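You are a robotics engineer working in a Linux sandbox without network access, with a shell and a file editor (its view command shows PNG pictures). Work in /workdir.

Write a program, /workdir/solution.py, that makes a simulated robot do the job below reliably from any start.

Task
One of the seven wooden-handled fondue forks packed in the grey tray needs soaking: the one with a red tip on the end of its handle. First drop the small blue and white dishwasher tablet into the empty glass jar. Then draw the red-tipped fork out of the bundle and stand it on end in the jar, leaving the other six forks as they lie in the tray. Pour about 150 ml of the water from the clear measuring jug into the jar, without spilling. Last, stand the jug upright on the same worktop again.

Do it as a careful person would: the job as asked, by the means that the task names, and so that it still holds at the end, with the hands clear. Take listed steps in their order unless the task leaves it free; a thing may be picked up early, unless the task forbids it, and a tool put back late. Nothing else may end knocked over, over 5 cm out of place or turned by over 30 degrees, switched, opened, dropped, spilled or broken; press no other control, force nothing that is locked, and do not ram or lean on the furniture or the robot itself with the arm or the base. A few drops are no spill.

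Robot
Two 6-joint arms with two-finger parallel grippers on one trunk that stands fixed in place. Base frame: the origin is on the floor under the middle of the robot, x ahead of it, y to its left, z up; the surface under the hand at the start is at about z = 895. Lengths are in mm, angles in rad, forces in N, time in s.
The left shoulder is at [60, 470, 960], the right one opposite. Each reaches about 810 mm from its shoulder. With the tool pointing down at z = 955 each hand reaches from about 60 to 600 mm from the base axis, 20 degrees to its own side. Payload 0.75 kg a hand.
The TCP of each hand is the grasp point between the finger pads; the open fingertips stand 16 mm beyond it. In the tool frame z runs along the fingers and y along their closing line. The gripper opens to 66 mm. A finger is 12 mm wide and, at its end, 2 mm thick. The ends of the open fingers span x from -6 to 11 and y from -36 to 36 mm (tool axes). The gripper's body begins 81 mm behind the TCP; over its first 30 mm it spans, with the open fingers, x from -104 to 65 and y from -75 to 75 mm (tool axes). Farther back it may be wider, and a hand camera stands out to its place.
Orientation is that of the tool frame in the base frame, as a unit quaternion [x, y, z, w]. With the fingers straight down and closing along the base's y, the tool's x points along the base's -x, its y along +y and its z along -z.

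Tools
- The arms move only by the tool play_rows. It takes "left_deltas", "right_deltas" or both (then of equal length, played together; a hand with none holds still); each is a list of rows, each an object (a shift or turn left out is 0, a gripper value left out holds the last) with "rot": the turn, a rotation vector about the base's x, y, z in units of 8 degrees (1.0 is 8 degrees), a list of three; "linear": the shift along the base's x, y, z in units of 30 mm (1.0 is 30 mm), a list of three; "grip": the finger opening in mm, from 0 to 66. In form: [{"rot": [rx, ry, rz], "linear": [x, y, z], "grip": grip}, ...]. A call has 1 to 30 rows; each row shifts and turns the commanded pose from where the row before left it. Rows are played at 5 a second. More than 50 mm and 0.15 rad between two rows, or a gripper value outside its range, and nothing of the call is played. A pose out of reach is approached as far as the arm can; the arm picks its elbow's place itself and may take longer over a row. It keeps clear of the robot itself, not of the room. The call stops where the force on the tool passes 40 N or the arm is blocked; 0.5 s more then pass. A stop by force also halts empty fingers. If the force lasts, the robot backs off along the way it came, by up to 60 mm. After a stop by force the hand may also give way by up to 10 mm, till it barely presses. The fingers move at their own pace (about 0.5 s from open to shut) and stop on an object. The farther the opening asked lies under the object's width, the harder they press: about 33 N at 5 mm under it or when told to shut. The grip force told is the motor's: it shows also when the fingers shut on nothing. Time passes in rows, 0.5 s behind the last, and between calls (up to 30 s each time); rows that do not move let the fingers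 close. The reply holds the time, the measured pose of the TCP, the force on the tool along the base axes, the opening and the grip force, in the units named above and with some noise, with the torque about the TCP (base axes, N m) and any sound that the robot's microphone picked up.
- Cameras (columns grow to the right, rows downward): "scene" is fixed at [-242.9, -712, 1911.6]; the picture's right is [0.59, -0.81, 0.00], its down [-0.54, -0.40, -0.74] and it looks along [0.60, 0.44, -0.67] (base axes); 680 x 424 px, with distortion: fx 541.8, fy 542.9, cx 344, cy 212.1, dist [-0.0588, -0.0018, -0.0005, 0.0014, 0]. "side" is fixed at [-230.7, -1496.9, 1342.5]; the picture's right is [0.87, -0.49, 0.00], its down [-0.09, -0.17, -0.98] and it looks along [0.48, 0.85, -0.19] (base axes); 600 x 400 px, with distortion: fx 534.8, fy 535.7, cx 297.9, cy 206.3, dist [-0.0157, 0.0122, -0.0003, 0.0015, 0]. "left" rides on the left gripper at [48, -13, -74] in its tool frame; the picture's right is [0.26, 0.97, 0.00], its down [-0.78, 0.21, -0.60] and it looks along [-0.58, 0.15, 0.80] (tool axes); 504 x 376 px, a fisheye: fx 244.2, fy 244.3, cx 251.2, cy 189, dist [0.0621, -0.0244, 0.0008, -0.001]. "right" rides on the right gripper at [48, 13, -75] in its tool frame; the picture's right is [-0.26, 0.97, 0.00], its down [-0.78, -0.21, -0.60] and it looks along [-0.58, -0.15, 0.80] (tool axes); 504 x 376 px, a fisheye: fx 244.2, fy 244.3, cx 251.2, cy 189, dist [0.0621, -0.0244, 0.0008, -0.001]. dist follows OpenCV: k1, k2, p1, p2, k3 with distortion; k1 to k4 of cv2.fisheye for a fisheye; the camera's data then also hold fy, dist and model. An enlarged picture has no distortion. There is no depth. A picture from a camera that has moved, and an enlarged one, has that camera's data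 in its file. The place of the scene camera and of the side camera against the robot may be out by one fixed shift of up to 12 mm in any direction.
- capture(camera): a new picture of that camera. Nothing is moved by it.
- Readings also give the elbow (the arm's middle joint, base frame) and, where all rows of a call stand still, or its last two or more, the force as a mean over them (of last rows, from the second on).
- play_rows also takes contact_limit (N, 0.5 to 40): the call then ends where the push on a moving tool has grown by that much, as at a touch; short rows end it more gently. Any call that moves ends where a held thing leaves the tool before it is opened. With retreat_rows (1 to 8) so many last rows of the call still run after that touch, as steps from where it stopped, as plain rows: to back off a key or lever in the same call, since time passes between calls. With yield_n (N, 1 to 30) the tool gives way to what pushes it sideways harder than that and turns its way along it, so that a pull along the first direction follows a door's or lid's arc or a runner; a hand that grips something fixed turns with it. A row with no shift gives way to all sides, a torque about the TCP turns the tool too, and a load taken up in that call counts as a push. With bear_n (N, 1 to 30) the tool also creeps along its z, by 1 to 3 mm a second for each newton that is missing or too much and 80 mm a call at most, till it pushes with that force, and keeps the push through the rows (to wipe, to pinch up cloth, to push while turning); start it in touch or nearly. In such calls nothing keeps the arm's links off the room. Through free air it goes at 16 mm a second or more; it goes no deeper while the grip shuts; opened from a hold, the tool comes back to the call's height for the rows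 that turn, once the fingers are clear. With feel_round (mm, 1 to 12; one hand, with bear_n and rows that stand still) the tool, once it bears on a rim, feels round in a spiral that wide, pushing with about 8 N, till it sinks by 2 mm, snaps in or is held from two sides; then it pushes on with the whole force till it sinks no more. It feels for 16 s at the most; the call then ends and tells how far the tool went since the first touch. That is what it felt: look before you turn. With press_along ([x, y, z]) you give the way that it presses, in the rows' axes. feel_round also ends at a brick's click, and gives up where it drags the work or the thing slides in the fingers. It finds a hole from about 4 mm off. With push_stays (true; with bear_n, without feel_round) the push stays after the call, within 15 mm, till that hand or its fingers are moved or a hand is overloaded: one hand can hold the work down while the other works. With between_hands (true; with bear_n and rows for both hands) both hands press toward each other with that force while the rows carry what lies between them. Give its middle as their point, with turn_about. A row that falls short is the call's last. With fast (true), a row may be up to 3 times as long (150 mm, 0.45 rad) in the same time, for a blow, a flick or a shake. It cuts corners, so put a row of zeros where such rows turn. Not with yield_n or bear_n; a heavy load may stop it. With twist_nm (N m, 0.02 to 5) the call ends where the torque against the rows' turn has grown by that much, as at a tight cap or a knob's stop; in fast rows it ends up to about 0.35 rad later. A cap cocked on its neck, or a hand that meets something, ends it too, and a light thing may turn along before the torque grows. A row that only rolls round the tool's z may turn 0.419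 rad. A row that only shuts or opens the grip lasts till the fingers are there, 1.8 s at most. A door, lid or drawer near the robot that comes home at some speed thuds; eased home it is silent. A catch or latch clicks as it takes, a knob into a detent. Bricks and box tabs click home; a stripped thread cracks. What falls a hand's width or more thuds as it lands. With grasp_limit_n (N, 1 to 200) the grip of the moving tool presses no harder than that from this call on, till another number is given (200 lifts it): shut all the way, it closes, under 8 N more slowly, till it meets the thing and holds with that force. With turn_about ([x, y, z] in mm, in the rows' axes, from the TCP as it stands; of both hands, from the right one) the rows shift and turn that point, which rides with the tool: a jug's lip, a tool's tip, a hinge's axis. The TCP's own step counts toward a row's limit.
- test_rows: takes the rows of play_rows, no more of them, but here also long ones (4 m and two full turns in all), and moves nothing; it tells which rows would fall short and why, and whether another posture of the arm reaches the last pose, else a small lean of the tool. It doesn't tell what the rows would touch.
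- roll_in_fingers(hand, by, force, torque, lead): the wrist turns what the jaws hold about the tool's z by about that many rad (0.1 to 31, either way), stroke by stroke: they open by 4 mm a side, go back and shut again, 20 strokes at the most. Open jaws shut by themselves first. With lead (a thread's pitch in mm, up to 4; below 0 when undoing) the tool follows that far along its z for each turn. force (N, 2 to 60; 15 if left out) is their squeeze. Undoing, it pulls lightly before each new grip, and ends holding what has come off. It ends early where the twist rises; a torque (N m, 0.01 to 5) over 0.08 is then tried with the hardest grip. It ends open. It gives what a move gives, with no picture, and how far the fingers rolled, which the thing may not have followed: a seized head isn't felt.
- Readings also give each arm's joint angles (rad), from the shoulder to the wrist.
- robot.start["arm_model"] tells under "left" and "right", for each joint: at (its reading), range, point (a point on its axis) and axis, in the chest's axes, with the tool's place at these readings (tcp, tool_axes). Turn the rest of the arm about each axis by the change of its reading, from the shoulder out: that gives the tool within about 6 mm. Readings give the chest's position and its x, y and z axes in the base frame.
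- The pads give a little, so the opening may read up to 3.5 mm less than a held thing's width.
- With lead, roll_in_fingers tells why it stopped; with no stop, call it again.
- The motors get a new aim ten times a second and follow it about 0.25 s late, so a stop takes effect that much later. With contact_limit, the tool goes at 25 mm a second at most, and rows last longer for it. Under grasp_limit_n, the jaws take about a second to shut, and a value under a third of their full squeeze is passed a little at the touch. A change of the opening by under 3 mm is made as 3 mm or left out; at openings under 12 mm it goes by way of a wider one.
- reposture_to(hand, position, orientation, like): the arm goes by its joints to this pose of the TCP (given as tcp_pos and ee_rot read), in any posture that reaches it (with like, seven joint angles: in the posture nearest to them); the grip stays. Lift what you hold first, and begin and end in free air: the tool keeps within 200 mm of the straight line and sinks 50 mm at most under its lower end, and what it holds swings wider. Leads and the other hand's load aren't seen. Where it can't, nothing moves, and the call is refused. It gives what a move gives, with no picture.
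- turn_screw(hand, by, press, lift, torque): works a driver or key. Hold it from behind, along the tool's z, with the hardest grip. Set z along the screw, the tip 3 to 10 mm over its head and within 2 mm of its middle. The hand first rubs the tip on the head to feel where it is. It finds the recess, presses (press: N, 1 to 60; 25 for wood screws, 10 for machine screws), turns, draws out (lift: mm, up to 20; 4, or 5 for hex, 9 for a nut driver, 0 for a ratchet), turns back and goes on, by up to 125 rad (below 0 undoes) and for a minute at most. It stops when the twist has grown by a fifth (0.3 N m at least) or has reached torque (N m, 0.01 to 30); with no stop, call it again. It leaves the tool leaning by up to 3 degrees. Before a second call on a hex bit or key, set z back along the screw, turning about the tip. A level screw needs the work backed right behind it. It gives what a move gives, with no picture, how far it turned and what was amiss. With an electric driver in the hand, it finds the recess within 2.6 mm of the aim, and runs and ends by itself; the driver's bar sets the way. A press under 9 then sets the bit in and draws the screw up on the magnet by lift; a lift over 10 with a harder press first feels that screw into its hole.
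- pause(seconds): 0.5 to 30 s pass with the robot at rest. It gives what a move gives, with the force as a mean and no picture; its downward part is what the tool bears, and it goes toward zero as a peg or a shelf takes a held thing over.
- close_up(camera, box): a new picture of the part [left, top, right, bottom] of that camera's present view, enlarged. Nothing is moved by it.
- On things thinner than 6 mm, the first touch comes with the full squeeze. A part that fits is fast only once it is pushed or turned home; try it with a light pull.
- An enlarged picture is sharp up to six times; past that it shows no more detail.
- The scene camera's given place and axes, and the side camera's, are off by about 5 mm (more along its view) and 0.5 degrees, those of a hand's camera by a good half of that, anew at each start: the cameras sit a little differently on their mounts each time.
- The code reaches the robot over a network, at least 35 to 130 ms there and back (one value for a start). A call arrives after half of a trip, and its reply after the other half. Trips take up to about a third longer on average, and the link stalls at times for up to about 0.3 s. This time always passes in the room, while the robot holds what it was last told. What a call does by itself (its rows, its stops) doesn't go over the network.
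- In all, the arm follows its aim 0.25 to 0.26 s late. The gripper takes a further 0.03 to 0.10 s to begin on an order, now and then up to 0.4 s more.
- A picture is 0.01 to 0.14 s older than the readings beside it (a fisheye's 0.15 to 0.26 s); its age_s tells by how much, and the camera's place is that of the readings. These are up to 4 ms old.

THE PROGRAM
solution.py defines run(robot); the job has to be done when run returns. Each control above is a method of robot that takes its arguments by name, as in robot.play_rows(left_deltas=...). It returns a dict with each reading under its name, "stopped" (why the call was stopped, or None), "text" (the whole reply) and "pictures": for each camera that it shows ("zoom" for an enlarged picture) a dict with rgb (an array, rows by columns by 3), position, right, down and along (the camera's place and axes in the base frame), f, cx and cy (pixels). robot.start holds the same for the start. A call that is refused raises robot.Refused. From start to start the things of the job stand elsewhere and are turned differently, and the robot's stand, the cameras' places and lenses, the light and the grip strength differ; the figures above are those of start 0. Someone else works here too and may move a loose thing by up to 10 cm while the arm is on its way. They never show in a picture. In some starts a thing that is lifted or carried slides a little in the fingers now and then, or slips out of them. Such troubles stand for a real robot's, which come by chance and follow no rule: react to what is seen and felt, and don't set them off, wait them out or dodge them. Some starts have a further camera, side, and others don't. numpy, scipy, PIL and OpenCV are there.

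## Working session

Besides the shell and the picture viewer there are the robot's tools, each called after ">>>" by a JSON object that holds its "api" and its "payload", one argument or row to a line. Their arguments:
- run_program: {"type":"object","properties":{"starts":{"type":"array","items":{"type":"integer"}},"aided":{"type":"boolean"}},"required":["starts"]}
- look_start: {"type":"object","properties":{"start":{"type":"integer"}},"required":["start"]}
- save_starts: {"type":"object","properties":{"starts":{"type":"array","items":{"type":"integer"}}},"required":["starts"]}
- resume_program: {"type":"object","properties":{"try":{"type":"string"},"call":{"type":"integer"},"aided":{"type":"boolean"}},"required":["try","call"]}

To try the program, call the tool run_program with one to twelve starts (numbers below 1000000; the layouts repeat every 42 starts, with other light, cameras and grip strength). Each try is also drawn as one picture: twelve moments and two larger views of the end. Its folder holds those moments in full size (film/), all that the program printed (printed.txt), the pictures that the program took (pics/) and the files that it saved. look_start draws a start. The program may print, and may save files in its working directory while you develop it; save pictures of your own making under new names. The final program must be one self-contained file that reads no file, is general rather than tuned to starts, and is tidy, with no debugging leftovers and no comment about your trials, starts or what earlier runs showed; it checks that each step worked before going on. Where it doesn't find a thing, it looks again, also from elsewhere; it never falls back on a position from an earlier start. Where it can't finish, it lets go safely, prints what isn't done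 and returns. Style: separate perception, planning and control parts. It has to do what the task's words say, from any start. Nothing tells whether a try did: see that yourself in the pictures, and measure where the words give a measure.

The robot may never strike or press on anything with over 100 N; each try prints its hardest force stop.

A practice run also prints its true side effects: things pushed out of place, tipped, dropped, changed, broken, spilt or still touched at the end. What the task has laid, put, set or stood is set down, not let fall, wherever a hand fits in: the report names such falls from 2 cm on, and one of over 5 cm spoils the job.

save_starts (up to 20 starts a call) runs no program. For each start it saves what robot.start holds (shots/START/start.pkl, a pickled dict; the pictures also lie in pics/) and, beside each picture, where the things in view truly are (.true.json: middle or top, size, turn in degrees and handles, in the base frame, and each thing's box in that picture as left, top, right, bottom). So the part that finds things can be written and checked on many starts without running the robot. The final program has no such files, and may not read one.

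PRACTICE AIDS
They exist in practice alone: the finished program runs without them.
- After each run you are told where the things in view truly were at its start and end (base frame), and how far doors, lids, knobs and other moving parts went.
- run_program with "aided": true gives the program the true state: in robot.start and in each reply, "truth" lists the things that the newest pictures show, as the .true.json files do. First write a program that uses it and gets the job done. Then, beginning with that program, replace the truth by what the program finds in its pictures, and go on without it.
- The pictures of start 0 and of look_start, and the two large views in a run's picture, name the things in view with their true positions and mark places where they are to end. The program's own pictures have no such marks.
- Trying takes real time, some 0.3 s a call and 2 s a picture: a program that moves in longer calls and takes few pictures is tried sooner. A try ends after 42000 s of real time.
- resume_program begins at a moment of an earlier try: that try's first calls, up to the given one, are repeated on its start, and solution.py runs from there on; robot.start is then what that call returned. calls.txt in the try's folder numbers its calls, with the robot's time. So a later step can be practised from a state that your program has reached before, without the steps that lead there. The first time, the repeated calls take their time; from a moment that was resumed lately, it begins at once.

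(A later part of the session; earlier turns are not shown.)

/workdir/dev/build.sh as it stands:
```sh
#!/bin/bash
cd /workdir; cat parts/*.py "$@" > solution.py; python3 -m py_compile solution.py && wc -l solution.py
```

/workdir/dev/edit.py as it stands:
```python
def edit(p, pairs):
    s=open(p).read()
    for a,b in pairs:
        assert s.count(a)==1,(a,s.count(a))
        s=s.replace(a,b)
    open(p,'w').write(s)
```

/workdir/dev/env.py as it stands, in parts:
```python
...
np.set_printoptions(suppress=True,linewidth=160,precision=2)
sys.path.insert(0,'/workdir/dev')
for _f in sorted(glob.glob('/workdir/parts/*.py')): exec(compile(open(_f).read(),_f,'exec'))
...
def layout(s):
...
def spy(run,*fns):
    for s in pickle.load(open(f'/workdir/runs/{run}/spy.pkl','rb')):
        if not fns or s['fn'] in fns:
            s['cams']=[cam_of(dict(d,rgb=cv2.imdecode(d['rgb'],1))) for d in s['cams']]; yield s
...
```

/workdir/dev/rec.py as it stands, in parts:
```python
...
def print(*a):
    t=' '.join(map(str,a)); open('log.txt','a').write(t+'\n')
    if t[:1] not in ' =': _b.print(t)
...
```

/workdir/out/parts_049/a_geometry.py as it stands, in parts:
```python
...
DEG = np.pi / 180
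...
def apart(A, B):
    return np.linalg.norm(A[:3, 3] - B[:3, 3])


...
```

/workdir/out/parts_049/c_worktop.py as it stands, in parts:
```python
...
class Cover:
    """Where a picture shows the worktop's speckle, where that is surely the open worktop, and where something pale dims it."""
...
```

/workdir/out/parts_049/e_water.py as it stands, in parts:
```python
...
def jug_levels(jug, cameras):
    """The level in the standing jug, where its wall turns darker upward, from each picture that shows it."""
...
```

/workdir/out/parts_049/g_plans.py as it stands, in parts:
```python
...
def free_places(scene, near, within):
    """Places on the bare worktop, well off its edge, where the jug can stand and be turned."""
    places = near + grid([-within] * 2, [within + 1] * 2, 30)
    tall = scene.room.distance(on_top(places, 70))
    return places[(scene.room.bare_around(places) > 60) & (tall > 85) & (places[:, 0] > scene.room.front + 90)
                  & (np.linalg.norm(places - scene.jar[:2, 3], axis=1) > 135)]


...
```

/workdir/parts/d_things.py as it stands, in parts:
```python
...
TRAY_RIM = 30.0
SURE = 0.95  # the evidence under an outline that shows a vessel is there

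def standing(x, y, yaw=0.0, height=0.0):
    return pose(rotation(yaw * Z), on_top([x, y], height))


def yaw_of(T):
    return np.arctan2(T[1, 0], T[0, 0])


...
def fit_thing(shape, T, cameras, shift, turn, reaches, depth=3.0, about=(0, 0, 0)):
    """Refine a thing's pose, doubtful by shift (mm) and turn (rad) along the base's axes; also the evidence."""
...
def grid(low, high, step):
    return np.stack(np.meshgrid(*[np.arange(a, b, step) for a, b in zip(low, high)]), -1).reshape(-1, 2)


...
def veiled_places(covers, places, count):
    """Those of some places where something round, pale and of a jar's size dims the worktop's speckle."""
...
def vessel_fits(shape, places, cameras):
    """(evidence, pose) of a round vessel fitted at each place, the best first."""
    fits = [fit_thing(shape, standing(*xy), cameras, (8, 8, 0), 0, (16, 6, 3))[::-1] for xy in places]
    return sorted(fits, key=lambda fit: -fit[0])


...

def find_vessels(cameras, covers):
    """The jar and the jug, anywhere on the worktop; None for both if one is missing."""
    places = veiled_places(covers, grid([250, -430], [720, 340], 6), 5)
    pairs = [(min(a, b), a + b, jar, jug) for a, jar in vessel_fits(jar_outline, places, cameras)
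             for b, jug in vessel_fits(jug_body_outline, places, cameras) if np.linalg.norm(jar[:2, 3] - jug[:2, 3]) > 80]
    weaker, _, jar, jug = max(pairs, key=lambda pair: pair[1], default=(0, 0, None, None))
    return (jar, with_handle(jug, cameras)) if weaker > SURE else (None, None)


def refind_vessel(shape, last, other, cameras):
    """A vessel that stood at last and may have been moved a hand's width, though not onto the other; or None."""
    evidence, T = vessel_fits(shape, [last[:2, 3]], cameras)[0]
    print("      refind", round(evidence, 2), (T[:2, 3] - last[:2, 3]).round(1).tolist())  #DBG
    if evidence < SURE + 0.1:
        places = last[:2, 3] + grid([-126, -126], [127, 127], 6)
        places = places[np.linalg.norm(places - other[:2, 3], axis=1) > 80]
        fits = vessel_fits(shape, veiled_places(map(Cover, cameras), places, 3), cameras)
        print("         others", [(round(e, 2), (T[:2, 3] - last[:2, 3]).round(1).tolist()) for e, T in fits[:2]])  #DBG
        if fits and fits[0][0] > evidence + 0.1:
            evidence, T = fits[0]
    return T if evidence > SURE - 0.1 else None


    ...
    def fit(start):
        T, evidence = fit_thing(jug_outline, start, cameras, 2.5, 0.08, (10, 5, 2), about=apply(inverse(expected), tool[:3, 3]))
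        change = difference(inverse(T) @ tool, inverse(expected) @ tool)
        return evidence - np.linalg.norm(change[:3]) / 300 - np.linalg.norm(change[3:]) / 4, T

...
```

View /tmp/v1.png

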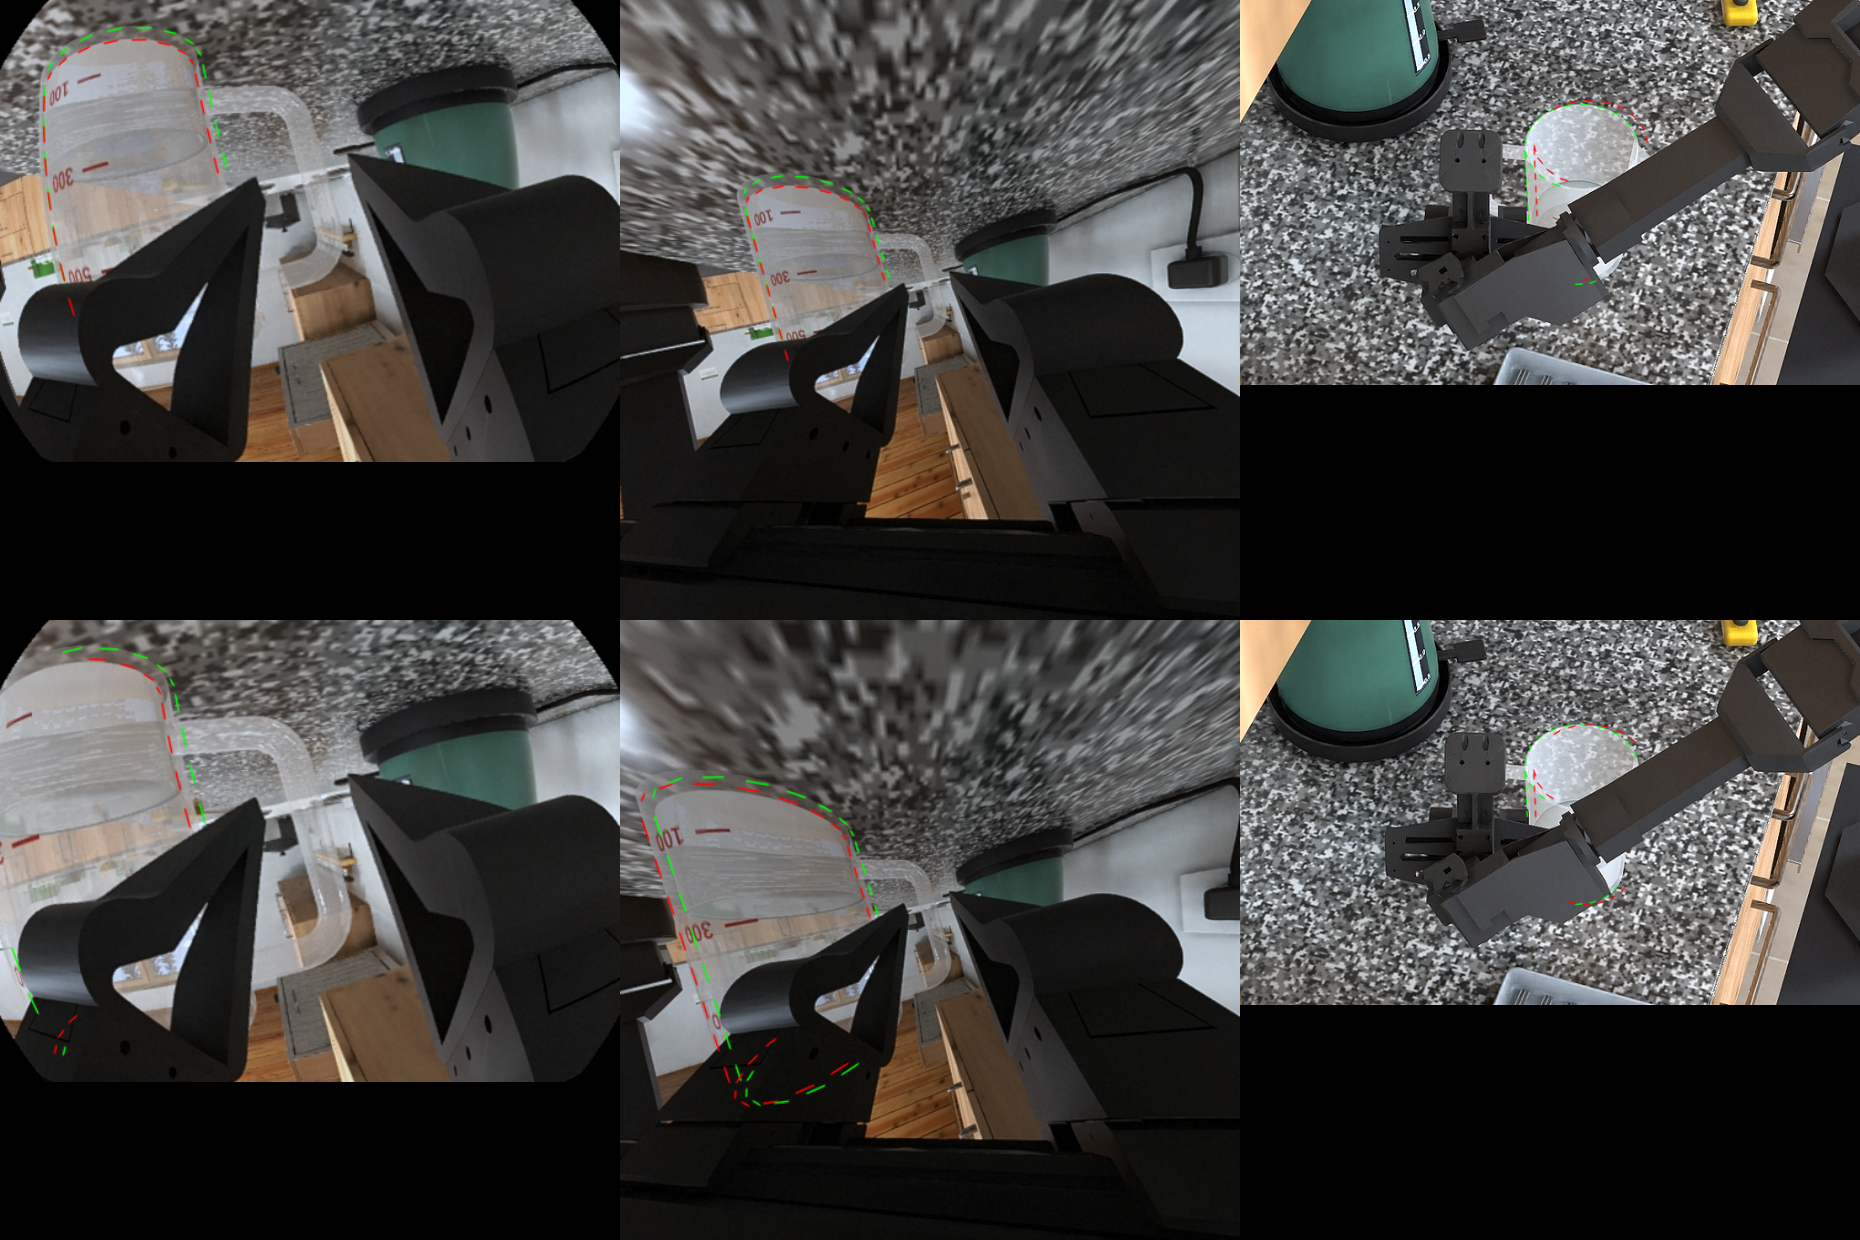

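```bash
cd /workdir && export OMP_NUM_THREADS=1 && cat > /tmp/e1.py <<'E'
import sys; sys.path.insert(0,'/workdir/dev')
from edit import edit
edit('parts/d_things.py',[
('''    evidence, T = vessel_fits(shape, [last[:2, 3]], cameras)[0]
    print("      refind"''','''    unmoved = fit_thing(shape, standing(*last[:2, 3]), cameras, (3, 3, 0), 0, (5, 3))[::-1]
    evidence, T = max(unmoved, *vessel_fits(shape, [last[:2, 3]], cameras), key=lambda fit: fit[0])
    print("      refind"'''),
('''def find_vessels(cameras, covers):
    """The jar and the jug, anywhere on the worktop; None for both if one is missing."""
    places = veiled_places(covers, grid([250, -430], [720, 340], 6), 5)
''','''def find_vessels(cameras, covers, last=()):
    """The jar and the jug, where they last stood or anywhere else on the worktop; None for both if one is missing."""
    places = veiled_places(covers, grid([250, -490], [720, 400], 6), 5)
    places += [T[:2, 3] for T in last if all(np.linalg.norm(T[:2, 3] - place) > 10 for place in places)]
'''),
])
edit('parts/p_job.py',[
('find_vessels(cameras, covers)','find_vessels(cameras, covers, (self.scene.jar, self.scene.jug) if self.scene else ())'),
])
E
python3 /tmp/e1.py; cat > /tmp/v3.py <<'E'
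import sys; sys.path.insert(0,'/workdir/dev')
from env import *
L=[layout(s) for s in range(42)]
for k in ('jar','jug','tablet','fork'):
    a=np.array([l[k][:2] for l in L]); print(k,a.min(0),a.max(0))
s=list(spy('049_start1093','find_vessels'))
for x in s[-2:]:
    cams=x['cams']; covers=[Cover(c) for c in cams]
    jar,jug=find_vessels(cams,covers)
    print(x['i'],len(cams),None if jar is None else (jar[:2,3],jug[:2,3],yaw_of(jug)/DEG, jug_levels(jug,cams)))
E
python3 /tmp/v3.py; grep -h "restage" runs/0{35,36,37,38,39,4[0-9]}*/log.txt | sed 's/.*\] \[/[/' | tr '\n' ';'
```

```text
jar [ 293. -173.] [534. 282.]
jug [ 465.95 -352.59] [662.44  90.07]
tablet [ 244. -182.] [455. 249.]
fork [ 320. -361.] [420.  79.]
      levels [52.6, 50.6, 51.9]
361 14 (array([498.17,  12.62]), array([ 476.86, -451.71]), np.float64(160.6861582479924), [np.float64(52.57722282925648), np.float64(50.553228698374895), np.float64(51.85914170025225)])
      levels [52.6, 50.6, 51.9, 52.6]
387 22 (array([498.12,  12.65]), array([ 476.71, -451.54]), np.float64(160.85254985802038), [np.float64(52.60676740635849), np.float64(50.608198312595384), np.float64(51.91891602221554), np.float64(52.60403775952752)])
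[ 514. -199.] 140;[ 329. -198.] -120;[ 507. -134.] 0;[544.  21.] 0;[396.  80.] 0;[342.  32.] -60;[491. -24.] -140;[ 491. -373.] -120;[545.  22.] 20;[ 489. -209.] 160;[ 596. -238.] -20;[490. -86.] -100;[491. -46.] 0;[489. -74.] -100;[325. 122.] -40;[ 455. -249.] 180;[341. 180.] 100;[ 489. -121.] 160;[327. 217.] 120;[ 524. -327.] 0;[579.  40.] 20;[501.  22.] 60;[388. 187.] -20;[393.   5.] 60;[322. 194.] 120;[ 486. -249.] -40;[330. 123.] 100;[515. -29.] 0;[ 477. -447.] 160;[490. -56.] -100;[ 381. -345.] 180;[395.  82.] -40;
```

```bash
cd /workdir && grep -v "tablet shares\|wood \[\|levels\|standing votes" runs/049_start1091/log.txt | tail -50; cat dev/t_margin.py dev/t_det.py
```

```text
      opening [11.6, 11.6, 11.6]
      held 1.04 1 [ -6 -14  -1  -1   3 -12] tilt 8.7
      held 1.24 1 [ 1  1 -8  0  0  5] tilt 0.4
   put down [330. 123.] 11.8
   found [None, None, [422.0, 270.0], [333.0, 124.0]] 108 in jar True True water 201
== fill_jar [285]
   pour left [-87.  -8.  76.] 45 5.4
      refind 1.55 [0.4, -0.4]
      refind 1.38 [0.1, -0.3]
      opening [9.4, 9.0, 8.4]
      held 1.12 163 [ -8   5 -14  19   5 -16] tilt 20.0
      refind 1.11 [-0.4, -0.0]
      held 1.27 1 [ 1 -3  4  0  0  1] tilt 1.6
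      held 1.34 1 [ 0 -3  4  1  0  1] tilt 0.8
While pouring the water: the jug does not lie in the fingers as it should.
   at [328]
      held 1.02 1 [ 7 -1 -2 -2 -3  1] tilt 2.0
   put down [480. -87.] 4.6
   found [None, None, [421.0, 270.0], [485.0, -89.0]] -40 in jar True True water 201
== fill_jar [389]
   restage right [-86.   7.  76.] [515. -29.] 0
      refind 1.24 [-1.7, 2.3]
      refind 1.19 [0.5, -0.4]
      opening [8.2, 8.2, 8.4]
      held 0.9 163 [ -3  -8 -12  -7   3   1] tilt 10.4
      held 1.17 1 [-4 -2  0 -4  2  4] tilt 4.5
   put down [515. -29.] 1.0
   found [None, None, [421.0, 270.0], [517.0, -31.0]] -1 in jar True True water 200
== fill_jar [468]
   pour left [-87.  -8.  78.] 15 5.4
      refind 1.07 [3.4, -1.3]
      refind 1.0 [4.4, -1.4]
         others [(1.0, [4.4, -1.4]), (0.69, [40.4, -43.0])]
      opening [7.6, 7.2, 7.4]
      held 0.88 163 [ 4 -2 -2  0 -1  1] tilt 4.3
      refind 1.14 [-0.7, 0.3]
      held 1.23 1 [-8  5  3  1  3 -1] tilt 2.2
      held 1.29 1 [ 0 -1  2  0  0  0] tilt 29.2
      held 1.2 1 [ 0  0 -1  0  0 -2] tilt 51.6
      refind 1.14 [-0.2, 1.5]
      held 1.33 1 [0 1 0 0 0 2] tilt 59.5
   water 200 ready 59.8 [525]
   read tilt 82.0 of 82.1 lip [-6.8 -3.8 16.5]
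      bands [[0.018, 31.5], [0.017, 31.5]]
   in the jar 145
      held 1.26 1 [ 2  3  2  2 -1  1] tilt 1.5
      held 0.83 163 [ 5  2  1  2 -5 -3] tilt 4.6
   put down [517. -31.] 3.4
   found [None, None, [422.0, 271.0], [519.0, -36.0]] -3 in jar True True water 60
Done: the tablet and the fork are in the jar, with about 141 ml of water.
"""Planner margins: every layout with jittered things; prints what fails."""
exec(open('/workdir/dev/env.py').read())
import time
def gn(g): return ('H' if g[2,3]<110 else 'R%d/'%round(np.arctan2(g[1,3],g[0,3])/DEG))+'%d,%d'%(round(np.arctan2(g[1,2],g[0,2])/DEG),round(np.arcsin(-g[2,2])/DEG))
def jittered(s,rng):
    sc=fake_scene(s); cov=sc.room.covered
    cov=ndimage.shift(cov,rng.integers(-1,2,2)*(rng.random(2)<0.5),order=0,mode='nearest')|cov
    j=lambda T,sg,yaw:nudged(T,np.r_[rng.normal(0,sg,2),0,0,0,rng.normal(0,yaw*DEG)])
    return Scene(sc.arms,sc.room.front+rng.integers(-3,4),cov,j(sc.tablet,2,3),j(sc.fork,2,0.5),j(sc.jar,2.5,0),j(sc.jug,2.5,3))
for s in (map(int,sys.argv[1:]) if sys.argv[1:] else range(42)):
    rng=np.random.default_rng(s); outs=[]; t=time.time()
    for n in range(int(os.environ.get('N',5))):
        sc=jittered(s,rng); out=''
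        if plan_tablet(sc) is None: out+='NOTABLET '
        sc.tablet_in_jar=np.r_[rng.uniform(-14,14,2),0]; holds=footholds(sc)
        p=plan_fork(sc,holds)
        if p is None: outs.append(out+'NOFORK'); continue
        poses=plan_standing(sc,*p,holds)[1]; sc.fork_in_jar=inverse(sc.jar)@poses[3]@inverse(p[1])
        out+='[%d] '%round(np.arctan2(*sc.fork_in_jar[1::-1,3])/DEG)
        for k in range(4):
            r,p=plan_jug(sc,k)
            if r is None: break
            out+='%s%s>'%(r[0].side[0],gn(r[1])); sc.jug=nudged(r[3],np.r_[rng.normal(0,3,2),0,0,0,rng.normal(0,4*DEG)])
        outs.append(out+('NOPOUR' if p is None else p.arm.side[0]+gn(p.grasp)+' %.1f'%p.worth))
    print(s,' | '.join(outs),'%.0fs'%(time.time()-t),flush=True)
exec(open('/workdir/dev/env.py').read())
front,cov,jar,jug,fij=pickle.load(open(sys.argv[1],'rb'))
sc=Scene([FakeArm('right'),FakeArm('left')],front,cov,None,None,jar,jug); sc.fork_in_jar=fij if len(sys.argv)<3 else None
def det(arm,g):
    G=jug@g; poses=np.array([withdrawn(G,65),withdrawn(G,30),G,pose(p=85*Z)@G]); q=arm.kinematics.solve(poses)
    sp=sc.space(arm,30,without=['other arm','jug'],low=True)
    e=ease(arm.kinematics,q)
    return e.round(2).tolist(), (sp.clearance(np.nan_to_num(q)).round().tolist())
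for arm in sc.arms:
  print(arm.side, np.linalg.norm(arm.kinematics.shoulder[:2]-jug[:2,3]))
  for b in (-90,-80,-68,-60,60,68,75,80,90):
    for p in (20,30,40,50):
        e,c=det(arm,handle_grasp(b*DEG,p*DEG))
        if min(e)>0 and min(c)>-10: print('  H',b,p,e,c)
  for place in (40,65,90,115,140,-40,-65,-90,-115,-140):
    for side in (-1,1):
        for lean in (40,50,60):
            R = tool_facing(place*DEG + side * np.pi / 2, lean*DEG)
            g=shifted(pinch(R, 46 * heading(place*DEG) + (JUG_HEIGHT - 10) * Z), 14 * R[:, 2])
            e,c=det(arm,g)
            if min(e)>0 and min(c)>-10: print('  R',place,side,lean,e,c)
```

```bash
cd /workdir && export OMP_NUM_THREADS=1 && grep -h -A5 "restage\|pour left\|pour right" runs/04[0-9]*/log.txt | grep -v "refind\|others\|^--" | grep "restage\|pour \|opening\|held" | awk '/restage|pour /{printf "\n%s", $0; n=0; next} {if(n<2) printf " | %s", $0; n++}' | sed 's/  */ /g'
```

```text
 restage right [ -6. 46. 128.] [ 489. -209.] 160 | opening [6.1, 4.3, 4.3] | held 0.67 51 [-13 -11 5 -7 2 -17] tilt 3.6
 pour right [-87. -8. 76.] 105 | opening [11.5, 11.5, 11.5] | held 1.25 1 [-5 -7 -3 0 3 0] tilt 9.0
 pour right [-87. 8. 78.] 330 | opening [7.4, 7.0, 7.8] | held 0.95 51 [ 2 -2 -3 -11 -3 7] tilt 10.7
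 pour right [-87. 8. 78.] 330 | opening [7.8, 7.7, 7.7] | held 1.12 1 [ 3 1 0 0 -1 0] tilt 4.5
 restage right [-31. 34. 128.] [ 596. -238.] -20 | opening [6.1, 6.1, 6.1] | held 1.14 1 [ 6 -1 3 -2 -3 3] tilt 2.4
 pour right [-87. 8. 79.] 30 | opening [7.5, 7.1, 7.1] | held 1.24 1 [-1 -3 0 0 1 -1] tilt 6.4
 pour left [-86. 7. 76.] 255 | opening [8.1, 8.1, 8.1] | held 1.09 1 [-3 -1 0 -1 1 1] tilt 6.3
 restage right [ 14. -44. 128.] [490. -86.] -100 | opening [5.2, 4.4, 4.4] | held 1.42 1 [-9 9 5 6 4 3] tilt 2.4
 pour left [-86. 8. 78.] 285 | opening [8.1, 8.1, 8.1] | held 1.27 1 [-4 -3 -1 -1 2 -3] tilt 7.3
 pour right [-87. 8. 76.] 330 | opening [11.5, 11.5, 11.5] | held 0.99 1 [-6 1 -6 -1 4 -5] tilt 8.8
 restage right [-86. 7. 76.] [491. -46.] 0 | opening [8.3, 8.1, 8.1] | held 1.17 1 [ 0 0 -2 0 0 0] tilt 5.2
 pour left [-86. -7. 76.] 45 | opening [8.1, 7.8, 7.8] | held 1.07 1 [ 0 2 2 0 0 -1] tilt 5.1
 restage right [ 31. 34. 128.] [489. -74.] -100 | opening [5.5, 5.2, 5.2] | held 1.06 1 [-8 -4 5 -3 5 -2] tilt 1.1
 pour left [-87. 8. 78.] 285 | opening [7.8, 7.8, 7.8] | held 1.2 1 [-4 -2 -1 -1 2 0] tilt 7.2
 pour right [-86. 8. 79.] 345 | opening [7.6, 7.2, 7.2] | held 1.28 1 [ 0 -3 2 0 0 -1] tilt 4.2
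 restage right [-87. 8. 79.] [325. 122.] -40 | opening [7.5, 7.0, 7.0] | held 1.19 1 [ 1 -4 4 -1 -2 -1] tilt 3.6
 pour left [-86. 8. 79.] 300 | opening [8.6, 8.4, 8.4] | held 1.21 1 [-2 -3 0 -2 1 -1] tilt 6.4
 restage right [-25. -39. 128.] [ 455. -249.] 180 | opening [7.8, 7.8, 6.0] | held 1.19 51 [-20 15 4 7 7 6] tilt 10.6
 restage right [-86. -7. 76.] [341. 180.] 100 | opening [8.3, 8.3, 8.0] | held 1.36 1 [-5 7 -4 4 2 2] tilt 8.0
 pour left [-86. -7. 76.] 45 5.5 | opening [8.3, 8.0, 8.0] | held 1.14 1 [-4 2 -2 1 1 4] tilt 6.4
 restage right [ -6. 46. 128.] [ 489. -121.] 160 | opening [5.1, 4.3, 4.3] | held 0.79 51 [ -8 -11 4 -7 1 -7] tilt 3.0
 pour right [-88. -8. 79.] 105 5.8 | opening [8.6, 8.2, 8.2] | held 1.26 1 [-2 -9 2 0 -1 -3] tilt 4.9
 restage right [-86. -8. 78.] [327. 217.] 120 | opening [8.1, 7.9, 7.9] | held 1.17 1 [-2 3 0 0 1 2] tilt 5.8
 pour left [-87. -8. 76.] 45 5.4 | opening [11.0, 10.6, 10.6] | held 1.21 1 [-8 -4 -5 -1 4 2] tilt 9.9
 restage right [-15. 44. 126.] [ 524. -327.] 0 | opening [3.4, 3.4, 3.4] | held 1.11 51 [ 13 -13 4 -7 -2 7] tilt 2.8
 pour right [-86. 8. 78.] 300 3.9 | opening [8.3, 8.2, 8.2] | held 1.08 1 [-1 0 -3 -2 2 1] tilt 7.7
 restage left [-85. -7. 77.] [579. 40.] 20 | opening [7.8, 7.8, 7.8] | held 1.15 1 [-1 3 4 0 0 1] tilt 4.9
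 pour left [-86. -7. 76.] 15 4.7 | opening [8.2, 8.2, 8.2] | held 1.04 1 [0 1 2 0 0 1] tilt 4.9
 restage right [-86. -7. 76.] [501. 22.] 60 | opening [8.4, 8.0, 8.0] | held 1.28 1 [-3 2 -3 1 1 1] tilt 6.1
 pour left [-87. -8. 76.] 0 5.0 | opening [11.2, 11.2, 11.2] | held 1.21 1 [-6 -4 -3 -1 4 0] tilt 10.1
 restage right [-88. 8. 79.] [388. 187.] -20 | opening [8.3, 8.0, 8.0] | held 1.15 1 [-2 3 0 0 1 1] tilt 6.7
 pour left [-86. 8. 79.] 285 5.8 | opening [8.0, 7.8, 7.8] | held 1.4 1 [-1 -2 2 0 0 0] tilt 5.7
 restage right [-87. -8. 78.] [393. 5.] 60 | opening [8.3, 8.3, 8.3] | held 1.28 1 [-3 0 0 -1 1 0] tilt 6.8
 pour left [-87. -8. 78.] 0 5.8 | opening [7.4, 7.6, 7.6] | held 1.21 1 [-4 1 7 0 2 -1] tilt 7.5
 pour right [-87. 8. 76.] 330 6.0 | opening [10.9, 10.6, 10.6] | held 1.25 1 [-5 4 -4 0 4 -2] tilt 8.5
 restage right [-87. -8. 79.] [322. 194.] 120 | opening [7.8, 7.6, 7.6] | held 1.32 1 [-2 0 2 0 0 1] tilt 4.9
 pour left [-87. -8. 76.] 45 5.2 | opening [10.2, 8.8, 8.8] | held 1.18 1 [-5 -3 0 1 2 0] tilt 7.4
 restage right [-25. -39. 128.] [ 486. -249.] -40 | opening [7.5, 7.2, 7.2] | held 1.39 1 [-3 6 4 3 1 0] tilt 3.4
 pour right [-88. 8. 79.] 0 5.0 | opening [8.5, 8.1, 8.1] | held 1.24 1 [-3 0 3 0 1 0] tilt 6.3
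 restage right [-88. -8. 78.] [330. 123.] 100 | opening [11.6, 11.6, 11.6] | held 1.04 1 [ -6 -14 -1 -1 3 -12] tilt 8.7
 pour left [-87. -8. 76.] 45 5.4 | opening [9.4, 9.0, 8.4] | held 1.12 163 [ -8 5 -14 19 5 -16] tilt 20.0
 restage right [-86. 7. 76.] [515. -29.] 0 | opening [8.2, 8.2, 8.4] | held 0.9 163 [ -3 -8 -12 -7 3 1] tilt 10.4
 pour left [-87. -8. 78.] 15 5.4 | opening [7.6, 7.2, 7.4] | held 0.88 163 [ 4 -2 -2 0 -1 1] tilt 4.3
 restage right [-25. -39. 128.] [ 477. -447.] 160 | opening [7.9, 6.0, 5.8] | held 1.28 163 [-17 11 2 5 5 8] tilt 8.1
 restage right [ 14. -44. 128.] [490. -56.] -100 | opening [5.1, 4.4, 4.4] | held 1.33 1 [-8 9 2 5 3 2] tilt 1.7
 pour left [-87. 8. 76.] 255 5.4 | opening [11.5, 11.5, 11.5] | held 1.12 1 [-6 6 -3 -1 4 0] tilt 9.8
 restage right [-88. -8. 78.] [ 381. -345.] 180 | opening [11.4, 11.4, 11.4] | held 1.03 1 [ -7 -17 3 -1 3 -12] tilt 8.7
 pour right [-88. 8. 78.] 330 5.6
 pour right [-87. 8. 78.] 330 5.0 | opening [7.2, 7.2, 6.8] | held 0.96 1 [ 2 -1 0 0 -1 0] tilt 3.9
 restage right [-86. 8. 79.] [395. 82.] -40 | opening [8.1, 7.9, 7.9] | held 1.29 1 [-1 -2 0 0 1 -1] tilt 6.4
 pour left [-86. 8. 78.] 285 5.8 | opening [8.1, 8.0, 8.0] | held 1.26 1 [-4 -3 -1 -1 2 -1] tilt 7.0
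 pour left [-86. 8. 79.] 285 5.5 | opening [8.0, 7.9, 7.9] | held 1.3 1 [-3 -3 0 -1 1 -2] tilt 6.9
 pour left [-87. 8. 78.] 285 5.2 | opening [8.2, 8.0, 8.0] | held 1.2 1 [-4 -3 -1 0 2 -1] tilt 7.2
 pour left [-86. 7. 76.] 270 4.9 | opening [8.3, 8.2, 8.2] | held 1.2 1 [-4 -3 -1 -1 2 -1] tilt 6.8
 pour left [-87. 8. 79.] 285 4.5 | opening [8.0, 7.9, 7.9] | held 1.3 1 [-3 -4 0 -1 1 -1] tilt 6.2
 pour left [-88. 8. 78.] 270 4.3 | opening [11.5, 11.4, 11.4] | held 0.99 1 [-5 12 6 0 -1 9] tilt 4.6
 pour left [-88. 8. 79.] 270 4.0 | opening [8.4, 8.1, 8.1] | held 1.29 1 [-2 3 2 -1 0 2] tilt 4.6
 pour right [-86. -7. 76.] 75 3.3 | opening [8.6, 8.2, 8.2] | held 1.02 1 [ 1 1 2 0 -1 2] tilt 4.2
```

```bash
cd /workdir && export OMP_NUM_THREADS=1 && cat > /tmp/e1.py <<'E'
import sys; sys.path.insert(0,'/workdir/dev')
from edit import edit
edit('parts/d_things.py',[
('grid([250, -490], [720, 400], 6)','grid(*WORK_AREA, 6)'),
('SURE = 0.95  #','WORK_AREA = np.array([(250, -490), (720, 400)])  # corners of the part of the worktop that is searched\nSURE = 0.95  #'),
])
edit('parts/g_plans.py',[
('''    places = near + grid([-within] * 2, [within + 1] * 2, 30)
''','''    places = near + grid([-within] * 2, [within + 1] * 2, 30)
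    places = places[np.all((places > WORK_AREA[0] + 35) & (places < WORK_AREA[1] - 35), 1)]
'''),
])
E
python3 /tmp/e1.py; cat > /tmp/v4.py <<'E'
import sys; sys.path.insert(0,'/workdir/dev')
from env import *
n=0
for d in sorted(glob.glob('/workdir/runs/04[0-9]*')):
    run=d.split('/')[-1]
    if not os.path.exists(d+'/spy.pkl'): continue
    S=list(spy(run,'find_vessels'))
    for x in S[:1]+S[-1:]:
        cams=x['cams']; covers=[Cover(c) for c in cams]
        jar,jug=find_vessels(cams,covers); a,b=x['res']; n+=1
        if jar is None or a is None or apart(jar,a)>2 or apart(jug,b)>2: print(run,x['i'],None if jar is None else (jar[:2,3],jug[:2,3]),None if a is None else (a[:2,3],b[:2,3]),flush=True)
print(n)
E
time timeout 570 python3 /tmp/v4.py
```

```text
047_start1090 372 None None
049_start1093 387 (array([498.12,  12.65]), array([ 476.71, -451.54])) None
60
real	6m58.894s
user	7m3.257s
sys	0m3.345s
```

```bash
cd /workdir && dev/build.sh dev/rec.py && mkdir -p out/parts_050 && cp parts/* out/parts_050/
```

```text
2558 solution.py
```

>>> {"api": "run_program", "payload": {
  "starts": [1135,1236,1220,1225,1241,1257]
}}

```text
start 1135: the program ran to its end; ended at 747 s after 462 calls; force stops 0; side effects: none; picture: runs/050_start1135/film.png
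truly, at the start (base frame, mm): dishwasher tablet middle [395.0, 9.0, 902.0], turned -46.0 degrees; empty jar middle [499.0, 21.0, 957.0], turned 119.0 degrees; fondue fork middle [370.0, -240.0, 916.0], turned -90.0 degrees; empty jar top [499.0, 21.0, 901.0], turned 119.0 degrees; measuring jug middle [636.0, -216.0, 965.0], turned -118.0 degrees; right worktop top [480.0, -350.0, 895.0], turned -90.0 degrees; fondue fork middle [349.0, -240.0, 916.0], turned -90.0 degrees; fondue fork middle [391.0, -240.0, 916.0], turned -90.0 degrees; thermometer button middle [366.0, -682.0, 917.0], slid to -0.0 (shut 0.0, open 5.0); fork tray middle [370.0, -243.0, 910.0], turned 0.0 degrees; probe thermometer middle [402.0, -781.0, 904.0], turned -160.0 degrees; fondue fork middle [307.0, -240.0, 916.0], turned -90.0 degrees; fondue fork middle [328.0, -240.0, 916.0], turned -90.0 degrees; fondue fork middle [412.0, -240.0, 916.0], turned -90.0 degrees; kettle switch middle [603.0, -538.0, 933.0], turned to 0.0 degrees (shut 0.0, open 14.0); fondue fork middle [433.0, -240.0, 916.0], turned -90.0 degrees
truly, at the end (base frame, mm): dishwasher tablet middle [505.0, 21.0, 908.0], turned -42.0 degrees; empty jar middle [500.0, 22.0, 957.0], turned 120.0 degrees; fondue fork middle [519.0, 8.0, 1011.0], turned 153.0 degrees; empty jar top [500.0, 22.0, 901.0], turned 120.0 degrees; measuring jug middle [606.0, -230.0, 965.0], turned -19.0 degrees; right worktop top [480.0, -350.0, 895.0], turned -90.0 degrees; fondue fork middle [349.0, -240.0, 916.0], turned -90.0 degrees; fondue fork middle [391.0, -240.0, 916.0], turned -90.0 degrees; thermometer button middle [366.0, -682.0, 917.0], slid to -0.0 (shut 0.0, open 5.0); probe thermometer middle [402.0, -781.0, 904.0],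 turned -160.0 degrees; cooker front left knob middle [280.0, -970.0, 857.0], turned to 180.0 degrees (shut 180.0, open 0.0)
truly, parts that move: thermometer button slides from 0 (shut) to 5 (open) mm: -0 at the start, -0 to -0 on the way, -0 at the end; kettle switch turns from 0 (shut) to 14 (open) degrees: 0 at the start, 0 to 0 on the way, 0 at the end; tap spout turns from -25 (shut) to 55 (open) degrees: 0 at the start, 0 to 0 on the way, 0 at the end; cooker front left knob turns from 180 (shut) to 0 (open) degrees: 180 at the start, 180 to 180 on the way, 180 at the end; kettle lid turns from 0 (shut) to 82 (open) degrees: -0 at the start, -0 to -0 on the way, -0 at the end; top cutlery drawer slides from 0 (shut) to 410 (open) mm: 0 at the start, 0 to 0 on the way, 0 at the end; compost bucket handle turns from 0 (shut) to 170 (open) degrees: -0 at the start, -0 to -0 on the way, -0 at the end; kitchen tap lever turns from 0 (shut) to 32 (open) degrees: -0 at the start, -0 to -0 on the way, -0 at the end
While dropping the tablet into the jar: the tablet has been moved.
Done: the tablet and the fork are in the jar, with about 146 ml of water.

start 1236: the program ran to its end; ended at 687 s after 387 calls; force stops 0; side effects: none; picture: runs/050_start1236/film.png
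truly, at the start (base frame, mm): dishwasher tablet middle [294.0, 137.0, 902.0], turned -94.0 degrees; empty jar middle [509.0, 155.0, 957.0], turned 59.0 degrees; fondue fork middle [406.0, -127.0, 916.0], turned -90.0 degrees; empty jar top [509.0, 155.0, 901.0], turned 59.0 degrees; measuring jug middle [639.0, -154.0, 965.0], turned -4.0 degrees; right worktop top [480.0, -300.0, 895.0], turned -90.0 degrees; fondue fork middle [385.0, -127.0, 916.0], turned -90.0 degrees; fondue fork middle [427.0, -127.0, 916.0], turned -90.0 degrees; thermometer button middle [366.0, -632.0, 917.0], slid to -0.0 (shut 0.0, open 5.0); probe thermometer middle [402.0, -731.0, 904.0], turned -160.0 degrees; kettle switch middle [603.0, -488.0, 933.0], turned to 0.0 degrees (shut 0.0, open 14.0); kettle lid middle [701.0, -435.0, 1110.0], turned to -0.0 degrees (shut 0.0, open 82.0); tap spout middle [655.0, 640.0, 1033.0], turned to 0.0 degrees (shut -25.0, open 55.0); top utensil drawer middle [495.0, -555.0, 796.0], slid to 0.0 (shut 0.0, open 410.0); kettle middle [700.0, -463.0, 1009.0], turned -90.0 degrees; fork tray middle [406.0, -130.0, 910.0], turned 0.0 degrees
truly, at the end (base frame, mm): dishwasher tablet middle [504.0, 154.0, 914.0], turned 70.0 degrees; empty jar middle [509.0, 155.0, 957.0], turned 59.0 degrees; fondue fork middle [510.0, 131.0, 1012.0], turned 91.0 degrees; empty jar top [509.0, 155.0, 901.0], turned 59.0 degrees; measuring jug middle [378.0, 100.0, 965.0], turned -44.0 degrees; right worktop top [480.0, -300.0, 895.0], turned -90.0 degrees; fondue fork middle [385.0, -127.0, 916.0], turned -90.0 degrees; fondue fork middle [427.0, -127.0, 916.0], turned -90.0 degrees; thermometer button middle [366.0, -632.0, 917.0], slid to -0.0 (shut 0.0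, open 5.0); probe thermometer middle [402.0, -731.0, 904.0], turned -160.0 degrees; cooker front left knob middle [280.0, -920.0, 857.0], turned to 180.0 degrees (shut 180.0, open 0.0)
truly, parts that move: thermometer button slides from 0 (shut) to 5 (open) mm: -0 at the start, -0 to -0 on the way, -0 at the end; kettle switch turns from 0 (shut) to 14 (open) degrees: 0 at the start, 0 to 0 on the way, 0 at the end; kettle lid turns from 0 (shut) to 82 (open) degrees: -0 at the start, -0 to -0 on the way, -0 at the end; tap spout turns from -25 (shut) to 55 (open) degrees: 0 at the start, 0 to 0 on the way, 0 at the end; top utensil drawer slides from 0 (shut) to 410 (open) mm: 0 at the start, 0 to 0 on the way, 0 at the end; cooker front left knob turns from 180 (shut) to 0 (open) degrees: 180 at the start, 180 to 180 on the way, 180 at the end; top cutlery drawer slides from 0 (shut) to 410 (open) mm: 0 at the start, 0 to 0 on the way, 0 at the end; compost bucket handle turns from 0 (shut) to 170 (open) degrees: -0 at the start, -0 to -0 on the way, -0 at the end
Done: the tablet and the fork are in the jar, with about 167 ml of water.

start 1220: the program ran to its end; ended at 748 s after 435 calls; force stops 0; side effects: none; picture: runs/050_start1220/film.png
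truly, at the start (base frame, mm): dishwasher tablet middle [264.0, -87.0, 902.0], turned 115.0 degrees; empty jar middle [298.0, 22.0, 957.0], turned -61.0 degrees; fondue fork middle [320.0, -283.0, 916.0], turned -90.0 degrees; empty jar top [298.0, 22.0, 901.0], turned -61.0 degrees; measuring jug middle [601.0, -225.0, 965.0], turned -174.0 degrees; right worktop top [430.0, -350.0, 895.0], turned -90.0 degrees; fondue fork middle [299.0, -283.0, 916.0], turned -90.0 degrees; fondue fork middle [341.0, -283.0, 916.0], turned -90.0 degrees; fork tray middle [320.0, -286.0, 910.0], turned 0.0 degrees; thermometer button middle [316.0, -682.0, 917.0], slid to -0.0 (shut 0.0, open 5.0); fondue fork middle [278.0, -283.0, 916.0], turned -90.0 degrees; fondue fork middle [257.0, -283.0, 916.0], turned -90.0 degrees; fondue fork middle [362.0, -283.0, 916.0], turned -90.0 degrees; fondue fork middle [383.0, -283.0, 916.0], turned -90.0 degrees; kettle switch middle [553.0, -538.0, 933.0], turned to 0.0 degrees (shut 0.0, open 14.0); tap spout middle [605.0, 590.0, 1033.0], turned to 0.0 degrees (shut -25.0, open 55.0)
truly, at the end (base frame, mm): dishwasher tablet middle [291.0, 29.0, 914.0], turned -58.0 degrees; empty jar middle [298.0, 22.0, 957.0], turned -61.0 degrees; fondue fork middle [287.0, 45.0, 1008.0], turned -63.0 degrees; empty jar top [298.0, 22.0, 901.0], turned -61.0 degrees; measuring jug middle [568.0, -251.0, 965.0], turned 65.0 degrees; right worktop top [430.0, -350.0, 895.0], turned -90.0 degrees; fondue fork middle [299.0, -283.0, 916.0], turned -90.0 degrees; fondue fork middle [341.0, -283.0, 916.0], turned -90.0 degrees; thermometer button middle [316.0, -682.0, 917.0], slid to -0.0 (shut 0.0, open 5.0); probe thermometer middle [352.0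, -781.0, 904.0], turned -160.0 degrees; cooker front left knob middle [230.0, -970.0, 857.0], turned to 180.0 degrees (shut 180.0, open 0.0)
truly, parts that move: thermometer button slides from 0 (shut) to 5 (open) mm: -0 at the start, -0 to -0 on the way, -0 at the end; kettle switch turns from 0 (shut) to 14 (open) degrees: 0 at the start, 0 to 0 on the way, 0 at the end; tap spout turns from -25 (shut) to 55 (open) degrees: 0 at the start, 0 to 0 on the way, 0 at the end; cooker front left knob turns from 180 (shut) to 0 (open) degrees: 180 at the start, 180 to 180 on the way, 180 at the end; kitchen tap lever turns from 0 (shut) to 32 (open) degrees: -0 at the start, -0 to -0 on the way, -0 at the end; kettle lid turns from 0 (shut) to 82 (open) degrees: -0 at the start, -0 to -0 on the way, -0 at the end; top cutlery drawer slides from 0 (shut) to 410 (open) mm: 0 at the start, 0 to 0 on the way, 0 at the end; soap pump slides from 0 (shut) to 12 (open) mm: -0 at the start, -0 to -0 on the way, -0 at the end
While pouring the water: the right arm was stopped in row 6 (right hand): the held thing left the tool; the commanded pose is now the measured one.
Done: the tablet and the fork are in the jar, with about 145 ml of water.

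start 1225: the program ran to its end; ended at 675 s after 394 calls; force stops 0; side effects: none; picture: runs/050_start1225/film.png
truly, at the start (base frame, mm): dishwasher tablet middle [382.0, 114.0, 902.0], turned -156.0 degrees; empty jar middle [477.0, 105.0, 957.0], turned 13.0 degrees; fondue fork middle [370.0, -217.0, 916.0], turned -90.0 degrees; empty jar top [477.0, 105.0, 901.0], turned 13.0 degrees; measuring jug middle [616.0, -217.0, 965.0], turned -177.0 degrees; right worktop top [480.0, -350.0, 895.0], turned -90.0 degrees; fondue fork middle [349.0, -217.0, 916.0], turned -90.0 degrees; fondue fork middle [391.0, -217.0, 916.0], turned -90.0 degrees; thermometer button middle [366.0, -682.0, 917.0], slid to -0.0 (shut 0.0, open 5.0); probe thermometer middle [402.0, -781.0, 904.0], turned -160.0 degrees; fork tray middle [370.0, -220.0, 910.0], turned 0.0 degrees; fondue fork middle [307.0, -217.0, 916.0], turned -90.0 degrees; fondue fork middle [328.0, -217.0, 916.0], turned -90.0 degrees; kettle switch middle [603.0, -538.0, 933.0], turned to 0.0 degrees (shut 0.0, open 14.0); tap spout middle [655.0, 590.0, 1033.0], turned to 0.0 degrees (shut -25.0, open 55.0); fondue fork middle [412.0, -217.0, 916.0], turned -90.0 degrees
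truly, at the end (base frame, mm): dishwasher tablet middle [494.0, 106.0, 908.0], turned 67.0 degrees; empty jar middle [477.0, 105.0, 957.0], turned 13.0 degrees; fondue fork middle [485.0, 82.0, 1010.0], turned 116.0 degrees; empty jar top [477.0, 105.0, 901.0], turned 13.0 degrees; measuring jug middle [385.0, 16.0, 965.0], turned -95.0 degrees; right worktop top [480.0, -350.0, 895.0], turned -90.0 degrees; fondue fork middle [349.0, -216.0, 916.0], turned -90.0 degrees; fondue fork middle [392.0, -216.0, 916.0], turned -90.0 degrees; thermometer button middle [366.0, -682.0, 917.0], slid to -0.0 (shut 0.0, open 5.0); probe thermometer middle [402.0, -781.0, 904.0], turned -160.0 degrees; cooker front left knob middle [280.0, -970.0, 857.0], turned to 180.0 degrees (shut 180.0, open 0.0)
truly, parts that move: thermometer button slides from 0 (shut) to 5 (open) mm: -0 at the start, -0 to -0 on the way, -0 at the end; kettle switch turns from 0 (shut) to 14 (open) degrees: 0 at the start, 0 to 0 on the way, 0 at the end; tap spout turns from -25 (shut) to 55 (open) degrees: 0 at the start, 0 to 0 on the way, 0 at the end; cooker front left knob turns from 180 (shut) to 0 (open) degrees: 180 at the start, 180 to 180 on the way, 180 at the end; kettle lid turns from 0 (shut) to 82 (open) degrees: -0 at the start, -0 to -0 on the way, -0 at the end; top cutlery drawer slides from 0 (shut) to 410 (open) mm: 0 at the start, 0 to 0 on the way, 0 at the end; kitchen tap lever turns from 0 (shut) to 32 (open) degrees: -0 at the start, -0 to -0 on the way, -0 at the end; compost bucket handle turns from 0 (shut) to 170 (open) degrees: -0 at the start, -0 to -0 on the way, -0 at the end
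Done: the tablet and the fork are in the jar, with about 149 ml of water.

start 1241: the program ran to its end; ended at 827 s after 502 calls; force stops 0; side effects: none; picture: runs/050_start1241/film.png
truly, at the start (base frame, mm): dishwasher tablet middle [244.0, -69.0, 902.0], turned -170.0 degrees; empty jar middle [293.0, 44.0, 957.0], turned 137.0 degrees; fondue fork middle [320.0, -238.0, 916.0], turned -90.0 degrees; empty jar top [293.0, 44.0, 901.0], turned 137.0 degrees; measuring jug middle [602.0, -261.0, 965.0], turned -13.0 degrees; right worktop top [430.0, -300.0, 895.0], turned -90.0 degrees; fondue fork middle [299.0, -238.0, 916.0], turned -90.0 degrees; fondue fork middle [341.0, -238.0, 916.0], turned -90.0 degrees; thermometer button middle [316.0, -632.0, 917.0], slid to -0.0 (shut 0.0, open 5.0); probe thermometer middle [352.0, -731.0, 904.0], turned -160.0 degrees; kettle switch middle [553.0, -488.0, 933.0], turned to 0.0 degrees (shut 0.0, open 14.0); fork tray middle [320.0, -241.0, 910.0], turned 0.0 degrees; kettle lid middle [651.0, -435.0, 1110.0], turned to -0.0 degrees (shut 0.0, open 82.0); fondue fork middle [278.0, -238.0, 916.0], turned -90.0 degrees; fondue fork middle [257.0, -238.0, 916.0], turned -90.0 degrees; fondue fork middle [362.0, -238.0, 916.0], turned -90.0 degrees
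truly, at the end (base frame, mm): dishwasher tablet middle [300.0, 48.0, 908.0], turned 13.0 degrees; empty jar middle [293.0, 44.0, 957.0], turned 137.0 degrees; fondue fork middle [317.0, 45.0, 1010.0], turned -179.0 degrees; empty jar top [293.0, 44.0, 901.0], turned 137.0 degrees; measuring jug middle [547.0, -239.0, 965.0], turned -16.0 degrees; right worktop top [430.0, -300.0, 895.0], turned -90.0 degrees; fondue fork middle [299.0, -237.0, 916.0], turned -90.0 degrees; fondue fork middle [342.0, -237.0, 916.0], turned -90.0 degrees; thermometer button middle [316.0, -632.0, 917.0], slid to -0.0 (shut 0.0, open 5.0); probe thermometer middle [352.0, -731.0, 904.0], turned -160.0 degrees; cooker front left knob middle [230.0, -920.0, 857.0], turned to 180.0 degrees (shut 180.0, open 0.0)
truly, parts that move: thermometer button slides from 0 (shut) to 5 (open) mm: -0 at the start, -0 to -0 on the way, -0 at the end; kettle switch turns from 0 (shut) to 14 (open) degrees: 0 at the start, 0 to 0 on the way, 0 at the end; kettle lid turns from 0 (shut) to 82 (open) degrees: -0 at the start, -0 to -0 on the way, -0 at the end; tap spout turns from -25 (shut) to 55 (open) degrees: 0 at the start, 0 to 0 on the way, 0 at the end; cooker front left knob turns from 180 (shut) to 0 (open) degrees: 180 at the start, 180 to 180 on the way, 180 at the end; kitchen tap lever turns from 0 (shut) to 32 (open) degrees: -0 at the start, -0 to -0 on the way, -0 at the end; top cutlery drawer slides from 0 (shut) to 410 (open) mm: 0 at the start, 0 to 0 on the way, 0 at the end; compost bucket handle turns from 0 (shut) to 170 (open) degrees: -0 at the start, -0 to -0 on the way, -0 at the end
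Done: the tablet and the fork are in the jar, with about 147 ml of water.

start 1257: the program ran to its end; ended at 544 s after 331 calls; force stops 0; side effects: none; picture: runs/050_start1257/film.png
truly, at the start (base frame, mm): dishwasher tablet middle [455.0, -117.0, 902.0], turned 134.0 degrees; empty jar middle [394.0, 13.0, 957.0], turned -127.0 degrees; fondue fork middle [370.0, -284.0, 916.0], turned -90.0 degrees; empty jar top [394.0, 13.0, 901.0], turned -127.0 degrees; measuring jug middle [583.0, -184.0, 965.0], turned -2.0 degrees; right worktop top [480.0, -350.0, 895.0], turned -90.0 degrees; fondue fork middle [349.0, -284.0, 916.0], turned -90.0 degrees; fondue fork middle [391.0, -284.0, 916.0], turned -90.0 degrees; fondue fork middle [307.0, -284.0, 916.0], turned -90.0 degrees; fondue fork middle [328.0, -284.0, 916.0], turned -90.0 degrees; fondue fork middle [412.0, -284.0, 916.0], turned -90.0 degrees; fork tray middle [370.0, -287.0, 910.0], turned 0.0 degrees; fondue fork middle [433.0, -284.0, 916.0], turned -90.0 degrees; tap spout middle [655.0, 590.0, 1033.0], turned to 0.0 degrees (shut -25.0, open 55.0)
truly, at the end (base frame, mm): dishwasher tablet middle [401.0, 26.0, 908.0], turned 153.0 degrees; empty jar middle [394.0, 12.0, 957.0], turned -126.0 degrees; fondue fork middle [419.0, 10.0, 1008.0], turned 174.0 degrees; empty jar top [394.0, 12.0, 901.0], turned -126.0 degrees; measuring jug middle [588.0, -184.0, 965.0], turned -2.0 degrees; right worktop top [480.0, -350.0, 895.0], turned -90.0 degrees; fondue fork middle [349.0, -284.0, 916.0], turned -90.0 degrees; fondue fork middle [392.0, -284.0, 916.0], turned -90.0 degrees; thermometer button middle [366.0, -682.0, 917.0], slid to -0.0 (shut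 0.0, open 5.0); probe thermometer middle [402.0, -781.0, 904.0], turned -160.0 degrees; cooker front left knob middle [280.0, -970.0, 857.0], turned to 180.0 degrees (shut 180.0, open 0.0)
truly, parts that move: tap spout turns from -25 (shut) to 55 (open) degrees: 0 at the start, 0 to 0 on the way, 0 at the end; thermometer button slides from 0 (shut) to 5 (open) mm: -0 at the start, -0 to -0 on the way, -0 at the end; cooker front left knob turns from 180 (shut) to 0 (open) degrees: 180 at the start, 180 to 180 on the way, 180 at the end; kettle lid turns from 0 (shut) to 82 (open) degrees: -0 at the start, -0 to -0 on the way, -0 at the end; kettle switch turns from 0 (shut) to 14 (open) degrees: 0 at the start, 0 to 0 on the way, 0 at the end; top cutlery drawer slides from 0 (shut) to 410 (open) mm: 0 at the start, 0 to 0 on the way, 0 at the end; compost bucket handle turns from 0 (shut) to 170 (open) degrees: -0 at the start, -0 to -0 on the way, -0 at the end; kitchen tap lever turns from 0 (shut) to 32 (open) degrees: -0 at the start, -0 to -0 on the way, -0 at the end
Done: the tablet and the fork are in the jar, with about 146 ml of water.
```

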